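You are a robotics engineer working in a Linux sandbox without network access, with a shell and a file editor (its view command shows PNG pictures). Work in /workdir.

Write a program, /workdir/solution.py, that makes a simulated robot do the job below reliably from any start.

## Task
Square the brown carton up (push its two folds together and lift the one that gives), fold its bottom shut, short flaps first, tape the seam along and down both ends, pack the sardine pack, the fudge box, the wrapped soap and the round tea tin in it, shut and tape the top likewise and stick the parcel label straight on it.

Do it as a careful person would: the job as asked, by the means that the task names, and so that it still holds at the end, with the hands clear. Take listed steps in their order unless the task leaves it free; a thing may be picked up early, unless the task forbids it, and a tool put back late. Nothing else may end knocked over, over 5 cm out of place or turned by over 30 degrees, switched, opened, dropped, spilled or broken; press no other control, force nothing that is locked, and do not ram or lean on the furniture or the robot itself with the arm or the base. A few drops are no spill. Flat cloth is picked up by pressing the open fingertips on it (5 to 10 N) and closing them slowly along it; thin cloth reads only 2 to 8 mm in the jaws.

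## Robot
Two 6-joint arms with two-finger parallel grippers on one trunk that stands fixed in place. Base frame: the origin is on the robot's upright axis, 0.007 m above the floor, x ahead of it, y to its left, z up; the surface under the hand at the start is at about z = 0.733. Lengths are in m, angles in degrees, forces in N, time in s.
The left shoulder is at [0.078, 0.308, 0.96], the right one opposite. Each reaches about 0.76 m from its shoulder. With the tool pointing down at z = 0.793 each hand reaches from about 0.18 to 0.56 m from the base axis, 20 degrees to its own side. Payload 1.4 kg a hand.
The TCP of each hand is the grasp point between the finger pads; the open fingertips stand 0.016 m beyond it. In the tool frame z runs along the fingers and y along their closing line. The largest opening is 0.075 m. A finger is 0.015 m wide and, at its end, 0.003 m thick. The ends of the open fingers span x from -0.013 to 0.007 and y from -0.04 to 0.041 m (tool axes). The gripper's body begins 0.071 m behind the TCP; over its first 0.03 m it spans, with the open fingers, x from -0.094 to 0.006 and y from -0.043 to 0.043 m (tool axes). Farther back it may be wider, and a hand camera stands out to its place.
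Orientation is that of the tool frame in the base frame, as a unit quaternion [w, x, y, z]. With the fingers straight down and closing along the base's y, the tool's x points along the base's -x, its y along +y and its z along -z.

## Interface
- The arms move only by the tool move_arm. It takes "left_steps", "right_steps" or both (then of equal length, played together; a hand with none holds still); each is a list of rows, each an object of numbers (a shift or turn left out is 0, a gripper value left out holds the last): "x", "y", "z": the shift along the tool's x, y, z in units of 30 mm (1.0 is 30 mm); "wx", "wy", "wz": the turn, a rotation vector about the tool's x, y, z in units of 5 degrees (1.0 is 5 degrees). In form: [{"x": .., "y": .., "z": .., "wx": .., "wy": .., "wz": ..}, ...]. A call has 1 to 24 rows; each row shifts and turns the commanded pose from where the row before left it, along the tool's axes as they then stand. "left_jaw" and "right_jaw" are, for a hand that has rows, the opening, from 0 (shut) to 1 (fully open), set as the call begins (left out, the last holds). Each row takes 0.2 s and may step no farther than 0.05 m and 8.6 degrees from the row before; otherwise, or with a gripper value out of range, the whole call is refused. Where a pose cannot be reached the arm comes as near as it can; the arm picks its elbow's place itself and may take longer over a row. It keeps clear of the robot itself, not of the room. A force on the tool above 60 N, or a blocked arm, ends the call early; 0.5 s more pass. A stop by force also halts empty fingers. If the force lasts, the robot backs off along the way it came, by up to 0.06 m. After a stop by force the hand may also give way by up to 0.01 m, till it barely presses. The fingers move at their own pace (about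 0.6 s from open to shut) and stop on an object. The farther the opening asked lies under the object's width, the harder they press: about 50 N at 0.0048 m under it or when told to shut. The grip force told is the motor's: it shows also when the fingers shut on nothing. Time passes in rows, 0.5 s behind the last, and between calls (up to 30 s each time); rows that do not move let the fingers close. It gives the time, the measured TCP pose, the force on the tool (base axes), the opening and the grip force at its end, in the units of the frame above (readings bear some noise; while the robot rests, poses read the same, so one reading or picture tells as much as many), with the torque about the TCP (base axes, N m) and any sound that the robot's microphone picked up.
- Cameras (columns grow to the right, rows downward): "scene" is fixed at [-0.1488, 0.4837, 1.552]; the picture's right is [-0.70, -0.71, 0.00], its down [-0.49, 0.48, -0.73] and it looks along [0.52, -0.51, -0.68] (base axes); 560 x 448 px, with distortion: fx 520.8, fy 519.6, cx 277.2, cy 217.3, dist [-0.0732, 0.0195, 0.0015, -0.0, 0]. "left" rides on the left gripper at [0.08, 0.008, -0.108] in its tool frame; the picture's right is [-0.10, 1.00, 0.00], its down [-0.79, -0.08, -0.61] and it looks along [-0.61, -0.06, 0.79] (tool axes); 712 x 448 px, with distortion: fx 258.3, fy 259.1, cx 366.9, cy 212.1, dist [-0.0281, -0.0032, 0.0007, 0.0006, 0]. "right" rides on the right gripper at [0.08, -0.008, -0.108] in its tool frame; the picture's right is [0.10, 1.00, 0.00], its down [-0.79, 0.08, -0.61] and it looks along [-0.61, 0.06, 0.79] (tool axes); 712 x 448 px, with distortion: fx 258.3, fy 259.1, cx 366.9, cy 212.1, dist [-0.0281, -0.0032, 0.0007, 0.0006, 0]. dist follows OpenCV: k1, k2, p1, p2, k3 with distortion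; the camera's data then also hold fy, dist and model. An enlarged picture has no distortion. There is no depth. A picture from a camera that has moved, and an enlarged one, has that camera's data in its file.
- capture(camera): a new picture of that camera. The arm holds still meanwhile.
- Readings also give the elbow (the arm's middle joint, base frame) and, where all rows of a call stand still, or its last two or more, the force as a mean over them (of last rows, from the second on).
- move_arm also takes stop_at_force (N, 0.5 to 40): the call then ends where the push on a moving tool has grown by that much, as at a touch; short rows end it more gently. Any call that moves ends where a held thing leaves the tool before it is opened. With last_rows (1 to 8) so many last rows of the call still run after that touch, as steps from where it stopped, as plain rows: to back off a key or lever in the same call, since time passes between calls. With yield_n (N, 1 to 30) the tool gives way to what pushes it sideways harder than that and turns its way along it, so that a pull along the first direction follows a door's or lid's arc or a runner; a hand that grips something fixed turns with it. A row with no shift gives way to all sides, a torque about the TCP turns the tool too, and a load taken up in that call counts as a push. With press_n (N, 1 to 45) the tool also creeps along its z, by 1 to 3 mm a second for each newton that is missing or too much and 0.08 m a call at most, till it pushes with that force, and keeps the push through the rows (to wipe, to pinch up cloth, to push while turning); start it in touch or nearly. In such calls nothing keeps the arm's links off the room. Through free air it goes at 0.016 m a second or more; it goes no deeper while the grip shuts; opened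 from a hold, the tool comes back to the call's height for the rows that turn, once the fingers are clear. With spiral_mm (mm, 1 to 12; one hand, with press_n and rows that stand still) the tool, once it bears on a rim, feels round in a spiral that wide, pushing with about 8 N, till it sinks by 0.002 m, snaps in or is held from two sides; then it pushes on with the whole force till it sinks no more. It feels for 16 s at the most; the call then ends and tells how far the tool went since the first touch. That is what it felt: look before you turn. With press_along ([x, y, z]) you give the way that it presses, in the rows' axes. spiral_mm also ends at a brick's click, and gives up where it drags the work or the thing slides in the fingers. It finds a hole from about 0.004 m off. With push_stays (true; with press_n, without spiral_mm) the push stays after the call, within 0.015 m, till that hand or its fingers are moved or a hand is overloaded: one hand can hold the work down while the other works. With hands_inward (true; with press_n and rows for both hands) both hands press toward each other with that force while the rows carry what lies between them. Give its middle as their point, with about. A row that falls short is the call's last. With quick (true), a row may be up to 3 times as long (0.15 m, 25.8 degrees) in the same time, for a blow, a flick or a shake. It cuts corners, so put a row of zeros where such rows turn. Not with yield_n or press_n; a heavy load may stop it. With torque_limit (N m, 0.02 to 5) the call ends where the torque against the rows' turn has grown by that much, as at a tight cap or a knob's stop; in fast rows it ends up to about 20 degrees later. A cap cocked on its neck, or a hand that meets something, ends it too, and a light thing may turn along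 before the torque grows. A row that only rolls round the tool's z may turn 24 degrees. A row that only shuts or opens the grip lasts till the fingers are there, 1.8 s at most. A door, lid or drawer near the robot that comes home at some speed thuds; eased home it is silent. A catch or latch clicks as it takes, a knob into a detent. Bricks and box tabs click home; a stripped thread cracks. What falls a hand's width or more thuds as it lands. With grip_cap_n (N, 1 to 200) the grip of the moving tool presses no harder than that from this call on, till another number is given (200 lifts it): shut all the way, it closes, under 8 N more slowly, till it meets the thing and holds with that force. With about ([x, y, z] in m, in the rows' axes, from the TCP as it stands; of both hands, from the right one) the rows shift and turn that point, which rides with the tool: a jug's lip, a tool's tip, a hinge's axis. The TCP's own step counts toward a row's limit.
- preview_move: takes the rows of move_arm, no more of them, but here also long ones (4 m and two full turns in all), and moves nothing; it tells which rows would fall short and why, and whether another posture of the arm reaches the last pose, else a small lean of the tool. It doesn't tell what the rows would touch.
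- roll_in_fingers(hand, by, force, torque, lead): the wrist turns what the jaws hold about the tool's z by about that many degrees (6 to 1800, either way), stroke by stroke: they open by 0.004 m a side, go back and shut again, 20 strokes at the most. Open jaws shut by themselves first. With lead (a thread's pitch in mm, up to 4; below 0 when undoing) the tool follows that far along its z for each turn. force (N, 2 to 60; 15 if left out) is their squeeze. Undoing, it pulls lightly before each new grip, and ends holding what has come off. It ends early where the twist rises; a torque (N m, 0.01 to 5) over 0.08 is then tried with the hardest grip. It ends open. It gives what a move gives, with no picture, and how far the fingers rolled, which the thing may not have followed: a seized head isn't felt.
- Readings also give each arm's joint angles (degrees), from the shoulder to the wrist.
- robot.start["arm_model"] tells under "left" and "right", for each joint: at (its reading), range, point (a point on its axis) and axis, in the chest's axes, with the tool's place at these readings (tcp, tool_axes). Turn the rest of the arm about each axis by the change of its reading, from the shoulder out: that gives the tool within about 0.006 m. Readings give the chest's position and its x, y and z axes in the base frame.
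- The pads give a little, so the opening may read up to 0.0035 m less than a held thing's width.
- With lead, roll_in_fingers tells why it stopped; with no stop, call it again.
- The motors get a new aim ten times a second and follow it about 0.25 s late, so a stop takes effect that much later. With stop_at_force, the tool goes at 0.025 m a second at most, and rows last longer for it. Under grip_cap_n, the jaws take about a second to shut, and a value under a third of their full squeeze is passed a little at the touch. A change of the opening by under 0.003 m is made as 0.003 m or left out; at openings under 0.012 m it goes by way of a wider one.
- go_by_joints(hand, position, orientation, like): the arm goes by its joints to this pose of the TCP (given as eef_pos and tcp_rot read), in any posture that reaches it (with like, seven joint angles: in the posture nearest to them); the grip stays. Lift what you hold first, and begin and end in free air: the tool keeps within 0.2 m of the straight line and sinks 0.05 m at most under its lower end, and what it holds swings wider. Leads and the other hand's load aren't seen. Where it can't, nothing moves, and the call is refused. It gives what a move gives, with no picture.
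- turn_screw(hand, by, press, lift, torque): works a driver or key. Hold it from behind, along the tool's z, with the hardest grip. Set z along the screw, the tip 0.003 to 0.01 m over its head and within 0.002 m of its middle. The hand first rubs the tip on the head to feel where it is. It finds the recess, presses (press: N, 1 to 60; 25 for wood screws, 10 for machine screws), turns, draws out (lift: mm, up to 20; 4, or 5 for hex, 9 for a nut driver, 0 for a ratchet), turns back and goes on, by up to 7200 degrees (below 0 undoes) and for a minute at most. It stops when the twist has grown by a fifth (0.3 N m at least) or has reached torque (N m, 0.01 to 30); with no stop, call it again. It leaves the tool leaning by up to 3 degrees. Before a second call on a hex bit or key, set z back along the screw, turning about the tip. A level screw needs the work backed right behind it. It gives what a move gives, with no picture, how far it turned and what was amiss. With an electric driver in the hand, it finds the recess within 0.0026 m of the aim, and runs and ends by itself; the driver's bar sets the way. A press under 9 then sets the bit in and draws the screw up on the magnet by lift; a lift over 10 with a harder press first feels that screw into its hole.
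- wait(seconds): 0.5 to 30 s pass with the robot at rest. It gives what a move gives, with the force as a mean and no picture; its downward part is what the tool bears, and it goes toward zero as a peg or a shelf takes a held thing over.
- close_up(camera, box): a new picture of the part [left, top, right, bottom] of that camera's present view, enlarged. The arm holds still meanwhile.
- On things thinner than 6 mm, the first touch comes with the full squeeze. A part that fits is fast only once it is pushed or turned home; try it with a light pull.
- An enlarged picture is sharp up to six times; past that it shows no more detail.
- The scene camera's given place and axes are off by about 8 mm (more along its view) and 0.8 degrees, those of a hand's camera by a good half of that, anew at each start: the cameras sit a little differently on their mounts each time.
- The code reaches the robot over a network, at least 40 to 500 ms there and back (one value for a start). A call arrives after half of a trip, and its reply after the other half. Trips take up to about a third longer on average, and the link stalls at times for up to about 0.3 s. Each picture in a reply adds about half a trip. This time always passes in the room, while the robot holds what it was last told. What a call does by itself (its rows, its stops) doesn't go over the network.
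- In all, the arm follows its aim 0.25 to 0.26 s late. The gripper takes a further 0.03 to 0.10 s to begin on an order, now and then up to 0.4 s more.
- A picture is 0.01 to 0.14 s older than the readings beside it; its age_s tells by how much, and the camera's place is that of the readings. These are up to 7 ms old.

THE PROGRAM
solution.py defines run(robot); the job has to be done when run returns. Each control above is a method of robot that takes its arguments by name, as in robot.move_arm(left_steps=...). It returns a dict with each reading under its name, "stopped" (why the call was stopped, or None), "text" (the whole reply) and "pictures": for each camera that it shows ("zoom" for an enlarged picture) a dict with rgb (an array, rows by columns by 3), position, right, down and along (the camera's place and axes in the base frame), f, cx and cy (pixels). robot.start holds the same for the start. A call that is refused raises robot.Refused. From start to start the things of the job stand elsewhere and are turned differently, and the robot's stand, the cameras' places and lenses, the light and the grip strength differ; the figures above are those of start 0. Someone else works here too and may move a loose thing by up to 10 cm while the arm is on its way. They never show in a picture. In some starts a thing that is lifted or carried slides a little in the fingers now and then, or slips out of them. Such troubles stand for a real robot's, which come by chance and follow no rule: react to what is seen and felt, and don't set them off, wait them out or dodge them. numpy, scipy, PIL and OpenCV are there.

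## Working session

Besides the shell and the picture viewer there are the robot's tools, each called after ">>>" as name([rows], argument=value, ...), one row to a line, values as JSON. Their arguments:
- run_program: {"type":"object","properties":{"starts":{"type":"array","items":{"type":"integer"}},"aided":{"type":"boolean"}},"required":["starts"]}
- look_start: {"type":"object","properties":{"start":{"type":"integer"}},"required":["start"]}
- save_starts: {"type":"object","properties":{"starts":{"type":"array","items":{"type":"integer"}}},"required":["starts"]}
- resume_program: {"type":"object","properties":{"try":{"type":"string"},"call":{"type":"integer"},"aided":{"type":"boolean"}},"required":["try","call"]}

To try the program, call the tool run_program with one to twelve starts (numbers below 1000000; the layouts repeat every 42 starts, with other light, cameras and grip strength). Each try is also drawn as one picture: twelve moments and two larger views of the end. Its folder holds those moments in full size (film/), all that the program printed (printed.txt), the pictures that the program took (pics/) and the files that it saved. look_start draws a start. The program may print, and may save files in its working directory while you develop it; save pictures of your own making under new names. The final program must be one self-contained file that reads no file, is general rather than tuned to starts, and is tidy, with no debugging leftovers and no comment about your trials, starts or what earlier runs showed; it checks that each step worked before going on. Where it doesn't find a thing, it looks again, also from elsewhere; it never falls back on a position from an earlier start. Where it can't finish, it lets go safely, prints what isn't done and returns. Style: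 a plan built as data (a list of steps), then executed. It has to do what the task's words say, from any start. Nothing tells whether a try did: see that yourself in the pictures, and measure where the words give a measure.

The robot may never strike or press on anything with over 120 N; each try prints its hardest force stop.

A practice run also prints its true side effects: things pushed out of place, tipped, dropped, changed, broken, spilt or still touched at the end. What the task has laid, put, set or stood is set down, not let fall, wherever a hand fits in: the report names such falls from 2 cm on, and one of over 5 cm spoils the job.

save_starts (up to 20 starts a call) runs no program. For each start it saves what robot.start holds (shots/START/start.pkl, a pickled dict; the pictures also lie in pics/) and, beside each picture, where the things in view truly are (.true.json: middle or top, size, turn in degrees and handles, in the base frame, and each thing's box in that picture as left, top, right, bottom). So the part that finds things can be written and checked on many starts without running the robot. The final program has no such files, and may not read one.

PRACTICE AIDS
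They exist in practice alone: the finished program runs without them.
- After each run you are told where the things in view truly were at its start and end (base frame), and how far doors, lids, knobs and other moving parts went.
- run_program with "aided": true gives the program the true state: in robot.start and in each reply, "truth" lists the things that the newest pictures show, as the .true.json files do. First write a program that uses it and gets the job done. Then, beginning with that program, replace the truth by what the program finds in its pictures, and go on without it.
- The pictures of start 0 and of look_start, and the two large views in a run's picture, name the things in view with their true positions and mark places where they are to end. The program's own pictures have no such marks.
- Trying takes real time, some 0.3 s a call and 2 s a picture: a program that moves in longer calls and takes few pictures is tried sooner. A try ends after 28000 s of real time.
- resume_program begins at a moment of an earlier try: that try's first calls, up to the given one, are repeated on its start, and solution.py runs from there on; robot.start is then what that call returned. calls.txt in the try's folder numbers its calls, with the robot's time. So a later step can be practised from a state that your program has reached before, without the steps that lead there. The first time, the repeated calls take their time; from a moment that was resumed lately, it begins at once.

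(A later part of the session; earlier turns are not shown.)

```bash
cd /workdir && cat p/handler.py p/planner.py p/arms.py
```

```text
from survey import *

# ---------------------------------------------------------------- keeping track of the things, picking and placing

FAIR, DOABLE = 3.0, 9.0
GUN_WEIGHT = 5.0


def ground(T, table):
    """The level frame on the table under a pose, with x along its heading."""
    return pose([*T[:2, 3], table], rot(Z, heading(T[:3, 0])))


def resting(carton, table):
    """The carton, let down or raised till it touches the table."""
    return carton._replace(pose=pose((table - corners(shape("carton", carton))[:, 2].min()) * Z) @ carton.pose)


def astray(name, one, other):
    """How far a thing in one state sticks out of where it is in the other."""
    first, second = (shape(name, thing) for thing in (one, other))
    points = np.concatenate([corners([s]) if s.sides == 4 else apply(s.pose, np.r_[np.eye(3), -np.eye(3)] * s.half) for s in first])
    return np.min([distance(points, solid) for solid in second], 0).max()


def cheapest_of(first_costs, plan, most=120):
    """Make plans in the order of their first costs for as long as that may pay. Gives the least sum of costs and its plan."""
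    best = np.inf, None
    for n in np.argsort(first_costs)[:most]:
        if first_costs[n] + 0.5 < best[0]:
            cost, made = plan(n)
            best = cheapest([best, (first_costs[n] + cost, made)])
    return best


class Handler(Surveyor):
    """Keeps track of the things, which may be moved meanwhile, and of what the hands hold."""

    def __init__(self, robot):
        super().__init__(robot)
        self.shut, self.packed = set(), {}

    @property
    def carton(self):
        return self.things["carton"]

    def find_near(self, name, views):
        """The best sighting of a loose thing where it was, or else round about."""
        thing, blockers = self.things[name], self.blockers(name)
        seen = refit(name, views, thing, blockers, form=np.full(len(thing.form), 0.02))
        if seen.score < 0.45:
            area = np.repeat(thing.pose[:2, 3], 2) + [-0.16, 0.16, -0.16, 0.16]
            ways = [way._replace(form=thing.form) for way in stances(name, self.table)]
            seen = max(seen, search(name, views, ways, area, blockers, lift=0.003, form=np.full(len(thing.form), 0.02)), key=lambda s: s.score + 0.08 * (s is seen))
        return seen

    def review(self):
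        """Look over the bench, and note which of the loose things have been moved."""
        views = self.look()
        for name in self.things.keys() & {"feeder", "tape gun", *GOODS} - self.packed.keys():
            seen = self.find_near(name, views)
            if seen.score > 0.45 and astray(name, seen.thing, self.things[name]) > 0.012:
                peek("seen", self, name, views, seen)  #D
                self.things[name] = seen.thing

    def hold(self, side, name, thing, grip):
        """From now on the thing, given in the tool's frame, rides with the hand."""
        self.things.pop(name, None)
        weight, middle = (GUN_WEIGHT, apply(thing.pose, GUN_MIDDLE)) if name == "tape gun" else (0.8 * (name in GOODS), TIP)
        self.load[side] = Load(balls_round(shape(name, thing), pose()), weight, middle, TIP, name, thing, grip)

    def check_held(self, side):
        """See that the hand still has its thing, and how that sits in the jaws by now."""
        load, hand = self.load[side], self.hand(side)
        if self.opening(side) < 0.012:
            raise Failed(f"the {load.name} slipped out of the jaws")

        def slid(v, frame=hand):
            return load.thing._replace(pose=frame @ nudge(v) @ load.thing.pose)

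        views = self.look(around=corners(shape(load.name, slid(np.zeros(6)))))
        result = fit(views, lambda v: shape(load.name, slid(v)), np.zeros(6), [0.006, 0.002, 0.006, 0.02, 0.15, 0.02], self.blockers(), 0.006)
        peek("fit", load.name, views, result.eyes, shape(load.name, slid(result.values)), result.match)  #D
        log("   held", load.name, result.match, result.count, mm(result.values[:3]), np.degrees(result.values[3:]).round(), peek("held", load.name, slid(result.values)))  #D
        if result.match > 0.4:
            self.hold(side, load.name, slid(result.values, pose()), load.grip @ inv(nudge(result.values)))

    def unload(self, side):
        load = self.load[side]
        if load.name:
            self.things[load.name] = load.thing._replace(pose=self.hand(side) @ load.thing.pose)
        self.load[side] = Load()

    def release(self, side, opening):
        self.unload(side)
        self.ease(side)
        self.grip(side, opening)

    def make_way(self, choice):
        """Take the other hand away if it is near where this one is to go."""
        other, Q = OTHER[choice.side], self.arms[choice.side].inverse(choice.poses)[0]
        mine, theirs = (self.arms[side].balls(q, hand_parts(0)[2])[0].reshape(-1, 3) for side, q in ((choice.side, Q), (other, self.joints(other))))
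        if np.linalg.norm(mine[:, None] - theirs, axis=2).min() < 0.22:
            self.lookout(other, choice.poses[-1][:3, 3], 0.5, 0.42)

    def fit_carton(self, views, guess, play):
        """Fit the carton, and try other angles for each flap that doesn't show where it should."""
        options = dict(blockers=self.blockers("carton"), lift=0.002, tilt=1.0)
        seen = refit("carton", views, guess, form=play, **options)
        for n, hinge in enumerate(HINGES[1:], 1):
            if play[n] > 5 and seen.fit.proof[3 + n] < 8 * (hinge[0] in LONG) and seen.score > SEEN:
                others = [refit("carton", views, bent(seen.thing, {hinge: a}), shift=0.003, twist=1, form=np.where(np.arange(9) == n, 15, 2),
                                spans=(20, 8, 4), **options) for a in range(0, 121, 24)]
                seen = max([seen] + others, key=lambda s: s.fit.proof.sum() + 3 * (s is seen))
        return seen

    def watch(self, *guesses, free=SIDES):
        """Look at the carton, and take the best fit from these guesses of its state. The free hands may move to see more."""
        guesses = guesses or [self.carton]
        middle = guesses[0].pose[:3, 3]
        plays = [0.2 if end in self.shut else 8 if up * guesses[0].pose[2, 2] > -0.5 else 2 for end, up in ENDS.items()]
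        play = np.r_[1 if self.shut else 8, np.repeat(plays, 4)]
        for attempt in range(3):
            for side in free if attempt else ():
                self.lookout(side, middle, 0.3 + 0.12 * attempt, 0.3 - 0.1 * attempt)
            views = self.look(around=None if attempt else middle + 1.2 * (corners(shape("carton", guesses[0])) - middle))
            found = [self.fit_carton(views, guess, play) for guess in guesses]
            for guess in guesses if max(seen.score for seen in found) < 0.55 else ():
                way = guess._replace(pose=inv(ground(guess.pose, 0)) @ guess.pose)
                yaws = heading(guess.pose[:3, 0]) + np.arange(-80, 81, 10)
                for place in likely_places(views, shape("carton", way), np.repeat(middle[:2], 2) + [-0.2, 0.2, -0.2, 0.2], yaws, 3):
                    found.append(self.fit_carton(views, way._replace(pose=place @ way.pose), play))
            seen = max(found, key=lambda s: s.score)
            peek("seen", self, "carton", views, seen)  #D
            if seen.score > 0.5 - 0.05 * attempt:
                self.things["carton"] = seen.thing
                return seen.thing
        raise Failed("the carton is not as it should be")

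    def find_carton(self):
        """Find the carton, on whichever face it has come to rest and however far it is open."""
        stiff = flap_angles(self.carton, SHORT, "bottom").min() > 60
        ways = grid([90], (0, 90, 180, 270)) if stiff else grid((2, 25, 50, 75, 100), (90, 180))
        return self.watch(*[resting(bent(self.carton, {"corner": corner})._replace(pose=ground(self.carton.pose, 0) @ turn(X, roll)), self.table)
                            for corner, roll in ways])

    def check_still(self, carton, within=0.012):
        """With the hands about to touch it: see that the carton is where it was."""
        far, turned = gap(self.watch(carton, free=()).pose, carton.pose)
        if far > within or turned > 5:
            raise Failed("the carton was moved")

    def step_back(self, *sides):
        for side in sides or SIDES:
            self.lookout(side, self.carton.pose[:3, 3])

    def back_off(self):
        """After a mishap: let go of the carton, if a hand has it, and take both hands away."""
        self.restart()
        for side in SIDES:
            try:
                if not self.load[side].weight and 0.001 < self.opening(side) < 0.03:
                    self.grip(side, 0.04)
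                self.move({side: self.drawn_back(side, self.hand(side), 0.05)}, 0.08)
            except Failed as failure:
                print(f"While backing off: {failure}.")
        for side in SIDES + SIDES[:1]:
            try:
                self.lookout(side, self.carton.pose[:3, 3] if "carton" in self.things else np.array([0.45, -0.2, self.table]))
            except Failed as failure:
                print(f"While backing off: {failure}.")

    def crowding(self, places, solids, others, room, overhang):
        """What it costs to move solids by each of these poses: for nearness to the others and to the rim of the free table."""
        balls = balls_round(solids, pose())
        centres = carry(places, balls)
        near = np.min([(distance(centres, solid) - balls[:, 3]).min(-1) for solid in others], 0)
        outward = unit(np.roll(self.free, -1, 0) - self.free)[:, ::-1] * [1, -1]
        beyond = (centres[..., :2] @ outward.T - (outward * self.free).sum(1)).max((-1, -2))
        return 6 * np.maximum(0, 1 - near / room) ** 2 + 20 * (near < 0) + (np.maximum(0, beyond) / overhang) ** 2

    def come_to(self, choices, openings=(0.0, 0.0)):
        """Take each hand through free air to the first pose of its choice, and settle it there."""
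        for choice in choices:
            if choice.cost > DOABLE:
                raise Failed(f"the {choice.side} hand lacks reach or room")
        for choice, opening in zip(choices, openings):
            self.go(choice.side, choice.poses[0], opening)
        self.creep({choice.side: choice.poses[0] for choice in choices}, tries=2)
from rig import *

# ---------------------------------------------------------------- planning moves

# One moment of a move: a pose for each candidate, the jaws' opening, the solids to keep off,
# those that the fingertips may touch, balls that cover what is held, and the other arm's joints.
Stage = namedtuple("Stage", "poses opening solids touched held other", defaults=((), np.zeros((0, 4)), None))
Choice = namedtuple("Choice", "cost side poses index")


def tool_turns():
    """An even spread of tool orientations, from level to straight down."""
    n = np.arange(160) + 0.5
    z = 0.05 - 1.05 * n / len(n)
    ways = np.c_[np.sqrt(1 - z * z) * np.cos(2.39996 * n), np.sqrt(1 - z * z) * np.sin(2.39996 * n), z]
    return (axes(ways, X)[:, None] @ rot(Z, np.arange(0, 360, 20))).reshape(-1, 3, 3)


ANY_TURN = tool_turns()


def tip_at(point, R):
    """Tool poses that put the fingertips at the point."""
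    return pose(point - R @ TIP, R)


def balls_round(solids, frame):
    """Balls that roughly cover solids, in the given frame."""
    balls = []
    for solid in moved(inv(frame), solids):
        r = max(min(solid.half), 0.008)
        inside = np.maximum(np.array(solid.half) - r, 0) * (1 if solid.sides == 4 else 0.8)
        centres = grid(*[np.linspace(-h, h, int(2 * h / (r + 0.025)) + 2) if h > 0.005 else [0] for h in inside])
        balls.append(np.c_[apply(solid.pose, centres), np.full(len(centres), r)])
    return np.concatenate(balls)


def viewpoints(side, target, distances, elevations):
    """Tool poses whose camera sees the target just beyond the fingertips."""
    far, around, down, roll = grid(distances, range(0, 360, 15), elevations, range(0, 360, 20)).T
    looking = rot(Z, around) @ rot(Y, down + 90)
    return pose(target - far[:, None] * looking[:, :, 2], looking @ rot(Z, roll) @ rot(X, -18)) @ inv(MOUNT[side])


def stacked(stages):
    return np.array(np.broadcast_arrays(*[np.reshape(stage.poses, (-1, 4, 4)) for stage in stages]))


def cheapest(choices):
    return min(choices, key=lambda choice: choice[0])


class Planner(Rig):
    """Knows where the things are, and finds postures and ways that keep off them."""

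    def __init__(self, robot):
        super().__init__(robot)
        self.table, self.things = 0.74, {}

    def solids(self, *but):
        return [solid for name, thing in self.things.items() if name not in but for solid in shape(name, thing)]

    def cramp(self, side, Q, stage, room=None):
        """How much each ball of the arm lacks of its clearance at each joint vector: 0 for nothing, 1 at a touch."""
        hand = np.vstack(hand_parts(stage.opening) + [stage.held])
        centres, radii = self.arms[side].balls(Q, hand)
        behind = np.ones(len(radii))
        behind[:len(hand)] = np.r_[TIP[2] - hand[:len(hand) - len(stage.held), 2], np.full(len(stage.held), 0.009)]
        want = np.clip(0.3 * behind, 0.004, 0.022) if room is None else np.full(len(radii), room)
        firm = (behind > 0.01) | (room is not None)
        lack = np.maximum(1 - (centres[..., 2] - radii - self.table - 1.5 * (room or 0)) / want, 0) * firm
        flat = centres.reshape(-1, len(radii), 3)
        middles = flat.mean(0)
        sweep = np.linalg.norm(flat - middles, axis=2).max(0) + radii + want
        for solids, counted in ((list(stage.solids) + TRUNK, True), (stage.touched, firm)):
            for solid in solids:
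                near = np.flatnonzero((distance(middles, solid) < sweep) & counted)
                if len(near):
                    lack[..., near] = np.maximum(lack[..., near], 1 - (distance(centres[..., near, :], solid) - radii[near]) / want[near])
        big = np.flatnonzero((radii > 0.0075) | (behind < 0.005))
        own = big[big < len(hand)]
        upper = carry(self.arms[side].frames(Q)[1], np.outer([0, 0.06, 0.12, 0.18], [0, 0, 1, 0]))
        pole = SHOULDER[side] + np.outer([-0.09, -0.04, 0.02], Z)
        for others, size in ((upper, 0.045), (pole, 0.062)):
            apart = np.linalg.norm(centres[..., own, None, :] - others[..., None, :, :], axis=-1).min(-1) - radii[own] - size
            lack[..., own] = np.maximum(lack[..., own], 1.5 - apart / 0.03)
        if stage.other is not None:
            other = OTHER[side]
            others, sizes = self.arms[other].balls(stage.other, np.vstack(hand_parts(self.opening(other)) + [self.load[other].balls]))
            mine = centres[..., big, :]
            apart = np.sqrt(np.maximum((mine ** 2).sum(-1)[..., None] + (others ** 2).sum(-1) - 2 * mine @ others.T, 0))
            lack[..., big] = np.maximum(lack[..., big], 1 - ((apart - sizes).min(-1) - radii[big]) / 0.03)
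        return lack

    def rate(self, side, stages, prefer=0.0, stay=0.01, slack=np.inf):
        """What each candidate costs in reach and clearance; those that cannot come within slack of the best get no cost."""
        Q, margin = self.arms[side].inverse(stacked(stages))
        margin = np.minimum(margin, 84 - np.degrees(np.abs(Q[..., 4]))).min(0)
        cost = prefer + 2 * np.maximum(0, 1 - margin / 20) ** 2 + (12 - margin) * (margin < 2) + stay * ((Q[0] - self.aim[side]) ** 2).sum(-1)
        cost = cost + 10 * (np.abs(np.diff(Q, axis=0)) > 2.2).any((0, 2))
        order, total = np.argsort(cost), np.full(len(cost), np.inf)
        for first in range(0, min(len(order), 1500), 150):
            batch = order[first:first + 150]
            if first and cost[batch[0]] > min(total.min() + slack, cost.min() + 10):
                break
            lack = np.array([self.cramp(side, q[batch], stage).max(-1) for q, stage in zip(Q, stages)])
            total[batch] = cost[batch] + 4 * lack.max(0) ** 2
            if total[batch].min() == total.min():  #D
                n = total[batch].argmin()  #D
                self.why = (side, round(total.min(), 2), "margin", round(margin[batch[n]]), "lack", lack[:, n].round(1), "q", np.degrees(Q[0, batch[n]]).round())  #D
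        return total

    def choose(self, side, stages, prefer=0.0, stay=0.01):
        """The candidate that is best within reach and clear of things at all stages."""
        total = self.rate(side, stages, prefer, stay, -0.2)
        WHYS[total.min()] = self.why  #D
        return Choice(total.min(), side, stacked(stages)[:, total.argmin()], total.argmin())

    def route(self, side, goal, stage):
        """Joint vectors, a row apart, along a smooth way to the goal that keeps off everything."""
        start, chance = self.aim[side], np.random.default_rng(int(10 * self.reply["time"]))

        def ways(bows, count):
            u = (0.5 - 0.5 * np.cos(np.linspace(0, math.pi, count)))[:, None]
            return start + u * (goal - start) + np.hstack([9 * u * (1 - u) ** 3, 16 * (u - u * u) ** 2, 9 * u ** 3 * (1 - u)]) @ bows

        ends = self.cramp(side, np.array([start, goal]), stage, 0.03)
        ends = np.maximum(ends, np.minimum(0.3, ends.max(1, keepdims=True)))
        places = self.arms[side].forward(np.array([start, goal]))[:, :3, 3]

        def costs(bows):
            Q = ways(bows, 26)[:, 1:-1]
            away = np.linalg.norm(self.arms[side].forward(Q)[..., None, :3, 3] - places, axis=-1)
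            lack = np.maximum(self.cramp(side, Q, stage, 0.03) - (ends * np.clip(1.1 - away[..., None] / 0.15, 0, 1)).max(-2), 0).max(-1)
            low = np.minimum(np.maximum(self.arms[side].limits()[0] + 0.1, [-3, -1.3, -1.2, -3, -1.3, -3]), np.minimum(start, goal))
            high = np.maximum(np.minimum(self.arms[side].limits()[1] - 0.1, [3, 3, 3, 3, 1.3, 3]), np.maximum(start, goal))
            beyond = np.maximum(0, np.maximum(low - Q, Q - high)).sum((1, 2))
            length = np.linalg.norm(np.diff(Q, axis=1) * [1, 1, 1, 0.5, 0.5, 0.3], axis=2).sum(1)
            return 5 * (lack ** 2).sum(1) + 20 * beyond, length, lack.max(1)

        raised = np.array([[0, -0.3, 0, 0.3, 0, 0], [0, 0, -0.3, 0.3, 0, 0], [0, -0.3, -0.1, 0, 0, 0], [0, -0.3, 0.15, 0, 0, 0]])
        bows = np.concatenate([np.zeros((1, 3, 6))] + [raised[:, None] * np.array(shares)[:, None] * size for size in (0.4, 1, 1.8)
                                                       for shares in ((1, 0, 0), (0, 0, 1), (0.8, 0, 0.8))])
        for width in (0.3, 0.2, 0.4, 0.15, 0.3, 0.1, 0.15, 0.07, 0.05, 0.03):
            harm, length, worst = costs(bows)
            order = np.argsort(harm + length)
            best = bows[order[0]]
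            if harm[order[0]] < 0.1:
                break
            noise = chance.normal(size=(50, 3, 6)) * width * chance.uniform(0.1, 1, (50, 3, 1))
            bows = np.concatenate([bows[order[:5]], bows[order[np.arange(50) % 5]] * chance.uniform(0.8, 1.1, (50, 1, 1)) + noise])
        if harm[order[0]] > 0.3:  #D
            log("   route", side, "harm", harm[order[0]], "worst", worst[order[0]], "ends", ends, "length", length[order[0]])  #D
        if worst[order[0]] > 0.9:
            raise Failed(f"the {side} arm has no free way")
        Q = ways(best, 100)
        far, turned = gap(self.arms[side].forward(Q[:-1]), self.arms[side].forward(Q[1:]))
        rows = np.r_[0, np.cumsum(np.max([far / 0.04, turned / 7, np.abs(np.diff(Q, axis=0)).max(1) / 0.17], 0))]
        at = np.linspace(0, rows[-1], int(rows[-1]) + 2)[1:]
        return np.transpose([np.interp(np.r_[at[:-1], rows[-1] - min(0.3, 0.3 * rows[-1]), rows[-1]], rows, column) for column in Q.T])

    def go(self, side, goal, opening=None, but=()):
        """Take a hand through free air to a pose."""
        widest = max(self.opening(side), opening or 0)
        stage = Stage(goal, widest, self.solids(*but), (), self.load[side].balls, self.joints(OTHER[side]))
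        self.bias[side] = np.zeros(6)
        self.play({side: self.route(side, self.arms[side].inverse(goal)[0], stage)}, jaws=None if opening is None else {side: opening})
        if not self.load[side].weight:
            self.learn_friction(side)

    def drawn_back(self, side, start, up):
        """A pose this much higher that the hand can go straight to."""
        steps = np.c_[grid((-0.06, -0.03, 0, 0.03, 0.06), (-0.06, -0.03, 0, 0.03, 0.06)), np.full(25, up)]
        stages = [Stage(pose(share * steps) @ start, self.opening(side), (), self.solids(), self.load[side].balls, self.joints(OTHER[side]))
                  for share in (0.3, 0.6, 1)]
        return self.choose(side, stages, 5 * np.hypot(*steps[:, :2].T)).poses[-1]

    def lookout(self, side, target, far=0.42, aside=0.3):
        """Take a hand out of the other's way, to where its camera sees the target."""
        poses = viewpoints(side, target, far * np.array([0.7, 0.85, 1, 1.15, 1.3]), (35, 45, 55, 65, 75))
        eyes = (poses @ MOUNT[side])[:, :3, 3] - target
        prefer = (30 * (np.linalg.norm(eyes, axis=1) - far) ** 2 + 4 * (unit(eyes)[:, 2] - 0.75) ** 2
                  + 60 * np.maximum(0, aside - SIGN[side] * (poses[:, 1, 3] - target[1])) ** 2
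                  + 200 * np.maximum(0, self.table + 0.24 - poses[:, 2, 3]) ** 2 + 200 * np.maximum(0, 0.15 - poses[:, 0, 3]) ** 2)
        Q, margin = self.arms[side].inverse(poses)
        fair = margin > min(0, margin.max() - 5)
        poses, prefer = poses[fair], prefer[fair]
        parts = self.arms[side].balls(Q[fair], hand_parts(0)[3])[0] - target
        prefer += np.maximum(0, 1 - np.linalg.norm(np.cross(parts, unit(self.scene["position"] - target)), axis=2) / 0.2).mean(1) * 3
        stage = Stage(poses, OPEN, self.solids(), other=self.joints(OTHER[side]))
        self.go(side, self.choose(side, [stage], prefer, 0.03).poses[0])
from geometry import *

# ---------------------------------------------------------------- the robot's build

SIDES = ("left", "right")
SIGN = {"left": 1.0, "right": -1.0}
OTHER = {"left": "right", "right": "left"}

# Joint vectors are in radians: base yaw, three pitches, wrist yaw, roll; all right-handed,
# and zero with the upper arm upright and the rest pointing ahead.
UPPER, FORE, FORE_UP, WRIST, HAND, HAND_SIDE = 0.264, 0.245, 0.06, 0.074, 0.1663, 0.044
LINKS = pose([[0, 0, 0], [0.02, 0, 0], [0, 0, UPPER], [FORE, 0, FORE_UP], [WRIST, 0, 0], [0, 0, 0]])
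JOINT_AXES = (2, 1, 1, 1, 2, 0)
TOOL = pose([HAND, 0, -HAND_SIDE], np.column_stack([-Z, Y, X]))
SHOULDER = {side: np.array([0.06, 0.3 * SIGN[side], 0.96]) for side in SIDES}
LOW = {"left": np.radians([-173, -88, -88, -88, -88, -118]), "right": np.radians([-148, -88, -88, -88, -88, -118])}
HIGH = {"left": np.radians([148, 118, 85, 88, 88, 118]), "right": np.radians([173, 118, 85, 88, 88, 118])}
STIFFNESS = np.array([80.0, 80, 80, 10, 10, 10])
FRICTION = np.radians([0.4, 1.0, 1.0, 1.2, 1.2, 1.2])
MOUNT = {side: pose([0.08, 0.008 * s, -0.108], axes([-0.61, -0.06 * s, 0.79], [-0.1 * s, 1, 0])) for side, s in SIGN.items()}
TRUE_AT = np.radians([0, 10, 16, 64, 0, 0])
TIP = np.array([-0.003, 0.0, 0.016])
ARM_BALLS = {1: np.array([(0, 0, 0.13, 0.042), (0, 0, 0.2, 0.042)]),
             2: np.array([(0, 0, 0, 0.055), (0.06, 0, 0.06, 0.045), (0.12, 0, 0.06, 0.038), (0.18, 0, 0.06, 0.038)]),
             3: np.array([(0, 0, 0, 0.045), (0.03, 0, 0.05, 0.035), (0.074, 0, 0.06, 0.037)])}
TRUNK = [Solid(pose([0, 0, 0.5]), (0.16, 0.42, 0.355)), Solid(pose([-0.05, 0, 1.2]), (0.05, 0.1, 0.4))]


def hand_parts(opening):
    """Balls (x, y, z, radius) in the tool frame that cover the two fingers, the body, the motor and the camera."""
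    finger = []
    for s in (0.0, 0.2, 0.45, 0.7, 0.95):
        r = 0.0015 + 0.011 * s
        finger += [(x, opening / 2 + r, 0.0145 - 0.078 * s, r) for x in np.linspace(0.005 - r, r - 0.010 - 0.078 * s, 2 + (s > 0.5))]
    return [np.array(finger), np.array(finger) * [1, -1, 1, 1],
            grid((-0.008, -0.044, -0.080), (-0.029, 0.029), [-0.085], [0.016]),
            grid([-0.044], [0], (-0.12, -0.15, -0.175), [0.032]),
            np.array([(0.01, 0, -0.124, 0.008), (0.045, 0, -0.122, 0.008), (0.088, 0, -0.118, 0.018)])]


def carry(T, balls):
    """Centres of balls that ride on one pose or many."""
    return balls[:, :3] @ np.swapaxes(T[..., :3, :3], -1, -2) + T[..., None, :3, 3]


class Arm:
    """An arm's geometry. Its trim holds the offsets of its joints, and nudges of its camera and of its stand.

    The stand is placed so that the offsets leave the TCP where it is read in the posture TRUE_AT.
    Joint vectors, poses and trims may be single or come in arrays."""

    def __init__(self, side, trim=np.zeros(18)):
        self.side, self.offsets, self.mount = side, trim[..., :6], MOUNT[side] @ nudge(trim[..., 6:12])
        self.stand = pose(SHOULDER[side])
        read, bare = (self.forward(q)[..., :3, 3] for q in (TRUE_AT, TRUE_AT + self.offsets))
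        self.stand = pose(read) @ nudge(trim[..., 12:]) @ pose(-bare) @ self.stand

    def frames(self, q):
        """Frames of the six links and of the tool."""
        q = np.asarray(q)
        T, frames, cos, sin = self.stand, [], np.cos(q), np.sin(q)
        for n, k in enumerate(JOINT_AXES):
            M = LINKS[n] + np.zeros(q.shape[:-1] + (1, 1))
            i, j = (k + 1) % 3, (k + 2) % 3
            M[..., i, i], M[..., j, j], M[..., j, i], M[..., i, j] = cos[..., n], cos[..., n], sin[..., n], -sin[..., n]
            T = T @ M
            frames.append(T)
        return frames + [T @ TOOL]

    def forward(self, q):
        return self.frames(q)[-1]

    def jacobian(self, q, point):
        """How a point of the tool shifts with each joint."""
        frames = self.frames(q)
        w = np.stack([F[..., :3, k] for F, k in zip(frames, JOINT_AXES)], -1)
        return np.cross(w, apply(frames[-1], point)[..., None] - np.stack([F[..., :3, 3] for F in frames[:6]], -1), axis=-2)

    def inverse(self, T):
        """Joints for tool poses, and their least margin to a limit in degrees (below 0: out of reach)."""
        T = inv(self.stand) @ T
        x, y, z = (np.moveaxis(T[..., :3, k], -1, 0) for k in range(3))
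        w = np.moveaxis(apply(T, [-HAND_SIDE, 0, -HAND]), -1, 0)
        q1 = np.arctan2(w[1], w[0])
        c, s = np.cos(q1), np.sin(q1)
        pitch = np.arctan2(-z[2], c * z[0] + s * z[1])
        q5 = np.arcsin(np.clip(c * z[1] - s * z[0], -1, 1))
        r = np.hypot(w[0], w[1]) - 0.02 - WRIST * np.cos(pitch)
        h = w[2] + WRIST * np.sin(pitch)
        fore, d = math.hypot(FORE, FORE_UP), np.hypot(r, h)
        bend = np.arccos(np.clip((d * d - UPPER ** 2 - fore ** 2) / (2 * UPPER * fore), -1, 1))
        q2 = np.arctan2(r, h) - np.arctan2(fore * np.sin(bend), UPPER + fore * np.cos(bend))
        q3 = bend - math.pi / 2 + math.atan2(FORE_UP, FORE)
        q4 = wrap(pitch - q2 - q3, 2 * math.pi)
        up = np.array([c * np.sin(pitch), s * np.sin(pitch), np.cos(pitch)])
        q = np.stack([q1, q2, q3, q4, q5, np.arctan2((up * y).sum(0), -(up * x).sum(0))], -1)
        low, high = self.limits()
        return q, np.minimum(np.degrees(np.minimum(q - low, high - q).min(-1)), 500 * (UPPER + fore - d))

    def limits(self):
        return LOW[self.side] + np.maximum(self.offsets, 0), HIGH[self.side] + np.minimum(self.offsets, 0)

    def balls(self, q, hand):
        """Centres and radii of the balls that cover the arm, after those of its hand."""
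        frames = self.frames(q)
        groups = [(frames[6], hand)] + [(frames[k], balls) for k, balls in ARM_BALLS.items()]
        return np.concatenate([carry(*group) for group in groups], -2), np.concatenate([balls[:, 3] for _, balls in groups])

    def lumps(self, q, opening, own_camera):
        """Convex groups of balls that hide things from a camera."""
        frames = self.frames(q)
        parts = hand_parts(opening)
        parts[:3] = [part * [1, 1, 1, 0] + np.c_[0 * r, 0.3 * r * np.sign(part[:, 1]), 0 * r, 1.3 * r] for part in parts[:3] for r in [part[:, 3]]]
        groups = [(frames[6], part) for part in parts[:4 if own_camera else 5]]
        groups += [(frames[0], np.array([(0, 0, -0.1, 0.05), (0.01, 0, 0, 0.055)])), (frames[2], ARM_BALLS[2]),
                   (frames[1], np.array([(0, 0, 0, 0.045), (0, 0, UPPER, 0.045)])), (frames[3], ARM_BALLS[3])]
        return [(carry(*group), group[1][:, 3] + (0.003 if own_camera else 0.01)) for group in groups]


AS_READ = {side: Arm(side) for side in SIDES}
```

```bash
cd /workdir && cat p/rig.py p/turner.py p/labeller.py
```

```text
from models import *

# ---------------------------------------------------------------- driving the robot

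CAMERAS = SIDES + ("scene",)
OPEN, GENTLY = 0.075, 0.025

# The whole trim holds that of each arm, and then the scene camera's nudge.
ARM_SPREAD = np.repeat([0.009, 0.04, 0.0045, 0.007, 0.0025, 0.007], 3)
TRIM_SPREAD = np.r_[ARM_SPREAD, ARM_SPREAD, 0.008, 0.008, 0.014, [0.014] * 3]
TRIM_OF = {"left": slice(0, 18), "right": slice(18, 36), "scene": slice(36, 42)}

# What a hand carries, in the tool frame: balls that cover it, its weight and where that acts, and the point that it works with;
# then its name, the thing itself, and the tool's pose in its level frame.
Load = namedtuple("Load", "balls weight middle point name thing grip", defaults=(np.zeros((0, 4)), 0.0, TIP, TIP, None, None, None))
Shot = namedtuple("Shot", "camera picture joints openings")


class Failed(Exception):
    """Something did not go as it should; the step may be tried again."""


def trimmed_eye(shot, trim):
    own = trim[..., TRIM_OF[shot.camera]]
    if shot.camera == "scene":
        return pose(shot.picture["position"], axes(shot.picture["along"], shot.picture["right"])) @ nudge(own)
    arm = Arm(shot.camera, own)
    return arm.forward(shot.joints[shot.camera] + arm.offsets) @ arm.mount


def trim_effect(shot, trim):
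    """How each value of the trim nudges the shot's camera."""
    return offset(trimmed_eye(shot, trim), trimmed_eye(shot, trim + 1e-4 * np.eye(len(trim)))).T / 1e-4


class Rig:
    """The robot with true poses in and out: it makes up for joint offsets, friction and softness."""

    def __init__(self, robot):
        self.robot, self.reply, self.sounds = robot, robot.start, ""
        self.scene = robot.start["pictures"]["scene"]
        self.set_trim(0 * TRIM_SPREAD, np.diag(TRIM_SPREAD ** 2))
        self.greys = {camera: [] for camera in CAMERAS}
        self.load = {side: Load() for side in SIDES}
        self.friction = {side: FRICTION for side in SIDES}
        self.restart()

    def set_trim(self, trim, doubt):
        self.trim, self.trim_doubt = trim, doubt
        self.arms = {side: Arm(side, trim[TRIM_OF[side]]) for side in SIDES}

    def restart(self):
        """Take the measured poses as the commanded ones."""
        self.sent = {side: self.reading(side) for side in SIDES}
        self.aim = {side: self.joints(side) for side in SIDES}
        self.drag, self.bias = ({side: np.zeros(6) for side in SIDES} for _ in range(2))
        self.push = {side: np.zeros(3) for side in SIDES}

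    def call(self, control, **arguments):
        try:
            reply = getattr(self.robot, control)(**arguments)
        except self.robot.Refused as refusal:
            raise Failed(f"{control} was refused: {refusal}") from refusal
        peek("call", self, control, reply)  #D
        if "left_eef_pos" in reply:
            self.reply = reply
        self.sounds += " ".join(line for line in reply["text"].split("\n") if "heard" in line)
        return reply

    def reading(self, side):
        return pose(self.reply[side + "_eef_pos"], Rotation.from_quat(np.roll(self.reply[side + "_tcp_rot"], -1)).as_matrix())

    def joints(self, side):
        return AS_READ[side].inverse(self.reading(side))[0] + self.arms[side].offsets

    def hand(self, side):
        return self.arms[side].forward(self.joints(side))

    def point(self, side):
        """Where the fingertips, or the working point of what they hold, are."""
        return apply(self.hand(side), self.load[side].point)

    def lag(self, side):
        """From the working point to where it should be."""
        return apply(self.arms[side].forward(self.aim[side]), self.load[side].point) - self.point(side)

    def opening(self, side):
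        return self.reply[side + "_grip_width"]

    def give(self, side, q, force):
        """How far the joints yield under the hand's load and this push."""
        load = self.load[side]
        torque = np.einsum("...ij,...i", self.arms[side].jacobian(q, load.point), force) + load.weight * self.arms[side].jacobian(q, load.middle)[..., 2, :]
        return torque / STIFFNESS

    def rubbing(self, side, q):
        """How far friction holds the joints back, going the way they last went."""
        return self.drag[side] * self.friction[side] * [1, 1 + 0.8 * max(math.sin(q[1]), -0.3), 1, 1, 1, 1]

    def effort(self, side):
        """The force that the working point exerts, as the joints' yielding shows it."""
        q = self.joints(side)
        strain = AS_READ[side].inverse(self.sent[side])[0] + self.arms[side].offsets - q - self.give(side, q, np.zeros(3)) - self.rubbing(side, q)
        return np.linalg.lstsq(self.arms[side].jacobian(q, self.load[side].point).T / (STIFFNESS * FRICTION)[:, None], strain / FRICTION, rcond=None)[0]

    def leads(self, side, path, forces):
        """By how much the command must run ahead of each joint vector, against friction and softness."""
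        at, drags = self.joints(side), []
        for q in path + 0.2 * (self.give(side, path, forces) - self.give(side, path, self.push[side])):
            moving = 1 - np.exp(-((q - at) / 0.004) ** 2)
            self.drag[side] = self.drag[side] + moving * (np.sign(q - at) - self.drag[side])
            at = at + moving * (q - at)
            drags.append(self.rubbing(side, q))
        return np.array(drags) + self.bias[side] - self.arms[side].offsets + self.give(side, path, forces)

    def learn_friction(self, side):
        """After a move through free air: joints that fell short have more friction than was thought."""
        short = np.clip((self.aim[side] - self.joints(side)) * self.drag[side] ** 3, -0.015, 0.015)
        self.friction[side] = np.clip(self.friction[side] + 0.2 * short, 0.3 * FRICTION, 2.5 * FRICTION)

    def play(self, paths, push=None, jaws=None, **options):
        """Take the arms through joint vectors, one a row, while their pushes change to the given ones."""
        commands = {}
        for side, path in paths.items():
            forces = np.linspace(self.push[side], (push or {}).get(side, np.zeros(3)), len(path) + 1)[1:]
            least = np.maximum(LOW[side], np.radians([-180, -90, -74, -90, -86, -120]))
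            wanted = np.clip(path + self.leads(side, path, forces), least + 0.02, HIGH[side] - [0.02, 0.02, 0.02, 0.02, 0.05, 0.02])
            commands[side] = np.vstack([AS_READ[side].inverse(self.sent[side])[0], wanted])
            self.aim[side], self.push[side] = path[-1], forces[-1]
        steps = [gap(P[:-1], P[1:]) for side, Q in commands.items() for P in [AS_READ[side].forward(Q)]]
        parts = np.max([np.maximum(far / 0.046, turned / 8) for far, turned in steps], 0).astype(int) + 1
        poses = {side: AS_READ[side].forward(np.concatenate([np.linspace(a, b, n + 1)[1:] for a, b, n in zip(Q, Q[1:], parts)]))
                 for side, Q in commands.items()}
        options.update({side + "_jaw": float(np.clip(width / OPEN, 0, 1)) for side, width in (jaws or {}).items()})
        for first in range(0, parts.sum(), 24):
            for side, P in poses.items():
                P = np.array([self.sent[side], *P[first:first + 24]])
                rows = offset(P[:-1], P[1:]) / np.repeat([0.03, math.radians(5)], 3)
                options[side + "_steps"] = [dict(zip(("x", "y", "z", "wx", "wy", "wz"), row)) for row in rows.tolist()]
                self.sent[side] = P[-1]
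            reply = self.call("move_arm", **options)
            log("     strain", {k: (mm(gap(self.sent[k], self.reading(k))[0]), round(gap(self.sent[k], self.reading(k))[1])) for k in poses}, parts.sum()) if max(gap(self.sent[k], self.reading(k))[0] for k in poses) > 0.1 else None  #D
            if reply["stopped"] or "out of reach" in reply["text"]:
                self.restart()
                raise Failed(reply["stopped"] or "a pose was out of reach")

    def move(self, goals, speed=0.12, rest=0, **options):
        """Move hands in straight lines to a pose each, or through equally many."""
        ways = {side: np.array([self.arms[side].forward(self.aim[side]), *np.reshape(goal, (-1, 4, 4))]) for side, goal in goals.items()}
        steps = [gap(P[:-1], P[1:]) for P in ways.values()]
        parts = np.max([np.maximum(far, turned / 250) / (0.2 * speed) for far, turned in steps], 0).astype(int) + 1
        paths = {}
        for side, P in ways.items():
            poses = np.concatenate([blend(A, B, np.linspace(0, 1, n + 1)[1:]) for A, B, n in zip(P, P[1:], parts)] + [P[-1:]] * rest)
            paths[side], margin = self.arms[side].inverse(poses)
            if margin.min() < -8:
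                raise Failed(f"the {side} arm cannot go that way")
        self.play(paths, **options)

    def creep(self, goals, within=0.003, tries=3, most=12.0, loose=None, **options):
        """Move, then make up for what the hands lack, but not along the loose ways or beyond a force. True if they got there."""
        for left in range(tries)[::-1]:
            self.move(goals, **options)
            goals, lacks = {side: self.arms[side].forward(self.aim[side]) for side in goals}, {}
            for side, goal in goals.items():
                ways = np.reshape((loose or {}).get(side, []), (-1, 3))
                goal = pose(-ways.T @ ways @ self.lag(side)) @ goal
                far, turned = gap(goal @ pose(self.load[side].point), self.hand(side) @ pose(self.load[side].point))
                if max(far, 0.0012 * turned) > within:
                    lacks[side] = np.clip(self.arms[side].inverse(goal)[0] - self.joints(side), -0.15, 0.15)
            if not lacks:
                return True
            for side, lack in lacks.items() if left else ():
                strain = np.linalg.norm(self.effort(side) - self.push[side]) / most
                self.bias[side] = (self.bias[side] + lack * (lack * self.drag[side] > 0)) / max(1, strain)
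        return False

    def ease(self, *sides, **push):
        """Let hands stay where they are, with no strain left in the arms but the pushes given."""
        self.bias.update({side: np.zeros(6) for side in sides})
        self.play({side: np.array([self.joints(side)] * 3) for side in sides}, push)

    def grip(self, side, width, force=200):
        """Set the jaws and give the opening that they come to. Opening leaves the cap on their force as it is."""
        cap = {} if width else {"grip_cap_n": force}
        self.play({side: np.array([self.aim[side]] * (4 if force > 50 else 10))}, self.push, {side: width}, **cap)
        return self.opening(side)

    def wait(self, seconds):
        self.call("wait", seconds=seconds)

    def snapshot(self, camera, picture):
        return Shot(camera, picture, {side: self.joints(side) - self.arms[side].offsets for side in SIDES}, {side: self.opening(side) for side in SIDES})

    def shoot(self, camera, around=None):
        """A new picture; the scene camera's is enlarged to the points given."""
        if around is not None and camera == "scene":
            size = np.array(self.scene["rgb"].shape[1::-1])
            local = apply(inv(trimmed_eye(self.snapshot(camera, self.scene), self.trim)), around)
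            pixels = local[:, :2] / local[:, 2:] * self.scene["f"] + [self.scene["cx"], self.scene["cy"]]
            half = size * np.clip((0.5 * np.ptp(pixels, axis=0) + 25) / size, 0.1, 0.5).max()
            middle = np.clip((pixels.min(0) + pixels.max(0)) / 2, half, size - half)
            box = np.r_[middle - half, middle + half].astype(int).tolist()
            return self.snapshot(camera, self.call("close_up", camera=camera, box=box)["pictures"]["zoom"])
        return self.snapshot(camera, self.call("capture", camera=camera)["pictures"][camera])

    def view(self, shot):
        effect, camera = trim_effect(shot, self.trim), shot.camera
        play = np.repeat([0.0004, 0.0004] if camera == "scene" else np.multiply([0.0015, 0.005], 1 + np.linalg.norm(self.push[camera]) / 3), 3)
        lumps = [lump for side in SIDES for lump in self.arms[side].lumps(shot.joints[side] + self.arms[side].offsets, shot.openings[side], side == camera)]
        return View(shot.picture, trimmed_eye(shot, self.trim), np.linalg.cholesky(effect @ self.trim_doubt @ effect.T + np.diag(play ** 2)),
                    lumps, np.median(self.greys[camera], 0) if self.greys[camera] else None)
from closer import *

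# ---------------------------------------------------------------- moving the carton between both hands

CLAMP = 11

# Held at this point of its short walls, the carton swings open end up and hangs aslant. It needs this height to swing.
PIVOT, SWING = np.array([0, 0.022, 0.039]), 0.172


class Turner(Closer):
    """Moves the carton, once its folded flaps have stiffened it, clamped between the shut fingertips."""

    def clamp_for(self, cartons, pivot):
        """The best way for both hands to press on the short walls, at this point of them, while the carton goes through these states."""
        solids, choices, others = self.solids("carton"), [], ()
        for side in SIDES:
            normals = [SIGN[side] * seam_frame(carton)[:3, 0] for carton in cartons]
            facing = normals[0] @ ANY_TURN
            stages = []
            for carton, normal in zip(cartons, normals):
                turns = rot(Z, heading(normal) - heading(normals[0])) @ ANY_TURN
                poses = tip_at(apply(carton.pose, pivot) + (LENGTH + CARD) / 2 * normal, turns) @ pose(np.tanh(8 * facing) * [0.008, 0.003, 0])
                stages.append(Stage(poses, 0, solids, shape("carton", carton)))
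            before, after = (Stage(pose(0.045 * normals[n]) @ stages[n].poses, 0, solids + stages[n].touched) for n in (0, -1))
            stages = [before, *stages, after]
            stages[:len(others)] = [stage._replace(other=q) for stage, q in zip(stages, others)]
            choices.append(self.choose(side, stages, 3 * (facing[:, 2] + 0.75) ** 2))
            others = self.arms[side].inverse(choices[-1].poses)[0]
        return choices

    def clamp_through(self, cartons, choices):
        """Clamp the carton, take it through its states, and let it go."""
        self.come_to(choices)
        self.check_still(cartons[0], 0.008)
        self.creep({c.side: blend(c.poses[0], c.poses[1], np.array([0.75])) for c in choices}, 0.003, 2, 4, speed=0.06)
        self.move({c.side: c.poses[1] for c in choices}, GENTLY)
        for n, carton in enumerate(cartons):
            along, aloft = seam_frame(carton)[:3, 0], 0 < n < len(cartons) - 1
            self.load = {side: Load(weight=aloft * CARTON_WEIGHT / 2) for side in SIDES}
            self.creep({c.side: c.poses[n + 1] for c in choices}, 0.006, 1 + (n > 0), 4, speed=0.05, rest=3,
                       push={side: -SIGN[side] * CLAMP * along for side in SIDES})
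            self.things["carton"] = carton
            self.shoot("scene")  #D
            peek("truth", (mm(carton.pose[:3, 3] - self.table * Z), [(mm(self.lag(s)), self.effort(s).round()) for s in SIDES]))  #D
            if np.linalg.norm(self.point("left") - self.point("right")) < LENGTH - 0.025:
                raise Failed("the carton slipped from between the hands")
        self.ease(*SIDES)
        self.move({c.side: c.poses[-1] for c in choices}, 0.06)
        self.step_back()

    def shift(self, carton, places, costs, further_cost=lambda there: 0):
        """Move the carton by the best of these poses."""
        def plan(n):
            goal = places[n] @ carton.pose
            cartons = [carton._replace(pose=P) for P in (carton.pose, *pose(0.012 * Z) @ blend(carton.pose, goal, np.array([0, 1])), goal)]
            choices = self.clamp_for(cartons, np.sign(goal[2, 2]) * 0.03 * Z)
            return max(FAIR, *(c.cost for c in choices)) - FAIR + further_cost(cartons[-1]), (cartons, choices)

        cartons, choices = cheapest_of(costs, plan, 25)[1]
        log("   shift", why(*choices), mm(cartons[-1].pose[:2, 3]), heading(cartons[-1].pose[:3, 0]))  #D
        self.clamp_through(cartons, choices)
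        far, turned = gap(self.watch().pose, cartons[-1].pose)
        if far > 0.02 or turned > 4.5:
            raise Failed("the carton is not where it was put")

    def set_handy(self, attempt, yaw):
        """Move the carton to where the hands can best work on it, with its length at this heading, unless it stands about so."""
        carton = self.watch()
        places, cost = self.work_spots([carton], yaw, 0.0125)
        log("   handy", cost[0], cost.min())  #D
        if cost[0] > cost.min() + 0.6 + 0.5 * attempt:
            self.shift(carton, places, cost)

    def turn_over(self, attempt):
        """Lift the carton by its open end, so that it swings round, and set it down on its taped bottom."""
        carton = self.watch()
        if carton.pose[2, 2] > 0.9:
            return
        upright = resting(carton._replace(pose=ground(carton.pose, 0)), self.table)
        places, cost = self.work_spots([upright])

        def plan(n):
            goal, way = places[n // 2] @ upright.pose, (1, -1)[n % 2]
            pivot, edge = PIVOT * [1, way, 1], np.array([0, -way * (WIDTH + CARD) / 2, -(HEIGHT + CARD) / 2])
            landing = goal @ pose(edge, rot(X, way * np.array([38, 26, 13, 0]))) @ pose(-edge)
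            swings = pose([*apply(carton.pose, pivot)[:2], self.table + SWING], upright.pose[:3, :3] @ rot(X, way * np.array([32, -10, 80, 120]))) @ pose(-pivot)
            cartons = [carton._replace(pose=P) for P in (carton.pose, swings[0], pose(0.02 * Z) @ landing[0], *landing)]
            choices = self.clamp_for(cartons, pivot)
            room = self.crowding(np.r_[swings, landing], shape("carton", carton._replace(pose=pose())), self.solids("carton"), 0.025, 1).max()
            return room + sum(c.cost for c in choices), (cartons, choices)

        cost, (cartons, choices) = cheapest_of(np.repeat(cost, 2) + np.random.default_rng(attempt).uniform(0, 0.3, 2 * len(cost)), plan, 10)
        log("   turn", cost, why(*choices), mm(cartons[-1].pose[:2, 3]), heading(cartons[-1].pose[:3, 0]))  #D
        self.clamp_through(cartons, choices)
        if self.find_carton().pose[2, 2] < 0.9:
            raise Failed("the carton did not land on its bottom")
from packer import *

# ---------------------------------------------------------------- the label

# Where the fingertips take the label, in its frame.
LABEL_HOLD = -0.044 * X


class Labeller(Packer):
    """The left hand lays the label on the carton, and the right one presses it down."""

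    def label_way(self, carton, grips=None):
        """The left hand's way: to the label's free end and off the feeder, unless it has it in one of these grips already;
        then over the carton, down so that the far end meets it first, and out from under the label."""
        fetch = grips is None
        if fetch:
            skew, flip = grid(range(-25, 26, 5), (0, 180)).T
            grips = rot(Z, skew) @ axes(X, Y) @ rot(Z, flip)
        which, first, last = grid(range(len(grips)), (5, 12, 20, 30), (23, 29, 36)).T
        grips, top, box = grips[which.astype(int)], seam_frame(carton) @ turn(Z, 180), shape("carton", carton)

        def at(frame, back, up, pitch):
            return frame @ tip_at(LABEL_HOLD - back * X + up * Z, rot(Y, pitch) @ grips)

        feeder, others = self.things["feeder"].pose, self.solids("carton", "feeder")
        stages = [Stage(at(feeder, 0.06, 0.012, first), 0.05, others + box), Stage(at(feeder, 0, 0.002, first), 0.05, others + box),
                  Stage(at(feeder, -0.006, 0.025, first), 0, others + box), Stage(at(feeder, 0.015, 0.11, first), 0, others + box)] * fetch
        stages += [Stage(at(top, *step), 0, self.solids("carton"), box) for step in ((-0.008, 0.06, 6), (-0.006, 0.028, 6), (0, 0.014, last / 2), (0.003, 0.003, last))]
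        stages.append(Stage(at(top, 0.04, 0.022, last), 0.012, self.solids("carton"), box))
        return self.choose("left", stages, (grips[:, 1, 2] / 0.4) ** 2 + (first / 25) ** 2 + ((last - 23) / 15) ** 2)

    def take_label(self, attempt):
        """Pinch the label's free end and peel it off the feeder. The carton is moved first if it is in the way."""
        self.review()
        carton = self.watch()
        log("   label way", why(self.label_way(carton)))  #D
        if self.label_way(carton).cost > FAIR + 1:
            self.shift(carton, *self.work_spots([carton], TAPING, 0.03), lambda there: 2 * self.label_way(there).cost)
        for _ in range(4):
            way = self.label_way(self.carton)
            self.make_way(way)
            self.come_to([way], [0.05])
            if self.close_look("left", "feeder"):
                break
        way = self.label_way(self.carton)
        log("   label way", why(way))  #D
        self.come_to([way], [0.05])
        self.creep({"left": blend(*way.poses[:2], np.array([0.6]))}, 0.002, 2, 4, speed=0.06)
        self.creep({"left": way.poses[1]}, 0.002, 3, 4, speed=0.04)
        self.shoot("scene", corners(shape("feeder", self.things["feeder"])))  #D
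        self.grip("left", 0)
        log("   pinched", mm(10 * self.opening("left")))  #D
        self.label_grip = self.things["feeder"].pose[:3, :3].T @ self.hand("left")[:3, :3]
        self.label_grip = rot(Y, -math.degrees(math.asin(abs(self.label_grip[0, 1])))) @ self.label_grip
        self.move({"left": way.poses[2:4]}, 0.03)
        self.shoot("scene", corners(shape("feeder", self.things["feeder"])))  #D
        peek("truth", mm(10 * self.opening("left")), "label")  #D

    def stick_label(self, attempt):
        carton = self.watch(free=["right"])
        way = self.label_way(carton, self.label_grip[None])
        S = seam_frame(carton)
        spots = apply(S, grid(np.linspace(-0.045, 0.045, 6), [0], [0]))
        dab = self.choose("right", [Stage(tip_on(spots[0] + 0.05 * Z, ANY_TURN, Z), 0, self.solids(), other=self.arms["left"].inverse(way.poses[3])[0])]
                          + [Stage(tip_on(spot, ANY_TURN, Z), 0, self.solids("carton"), shape("carton", carton)) for spot in spots], 5 * (1 + ANY_TURN[:, 2, 2]))
        log("   stick", why(way, dab))  #D
        self.come_to([way], [None])
        for P in way.poses[:4]:
            self.creep({"left": P}, 0.002, 2, 3, speed=GENTLY)
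            self.look(("right", "scene"), spots)  #D
            peek("truth", (mm(apply(inv(S), self.point("left"))), mm(S[:3, 3])), "label")  #D
        self.come_to([dab])
        self.creep({"right": dab.poses[1]}, 0.004, 2, loose={"right": Z}, speed=0.035)
        self.move({"right": dab.poses[1]}, rest=3, push={"right": -8 * Z})
        self.release("left", 0.012)
        self.move({"left": way.poses[4]}, GENTLY)
        self.step_back("left")
        self.look(("left", "scene"), spots)  #D
        peek("truth", "out", "label")  #D
        for before, P in zip(dab.poses[1:], dab.poses[2:]):
            self.ease("right")
            self.move({"right": pose(0.015 * Z) @ np.array([before, P])}, 0.05)
            self.move({"right": P}, 0.035)
            self.move({"right": P}, rest=3, push={"right": -8 * Z})
        self.ease("right")
        self.move({"right": pose(0.05 * Z) @ dab.poses[-1]}, 0.05)
        self.step_back()
        self.look(around=spots)  #D
        peek("truth", "end", "label")  #D
```

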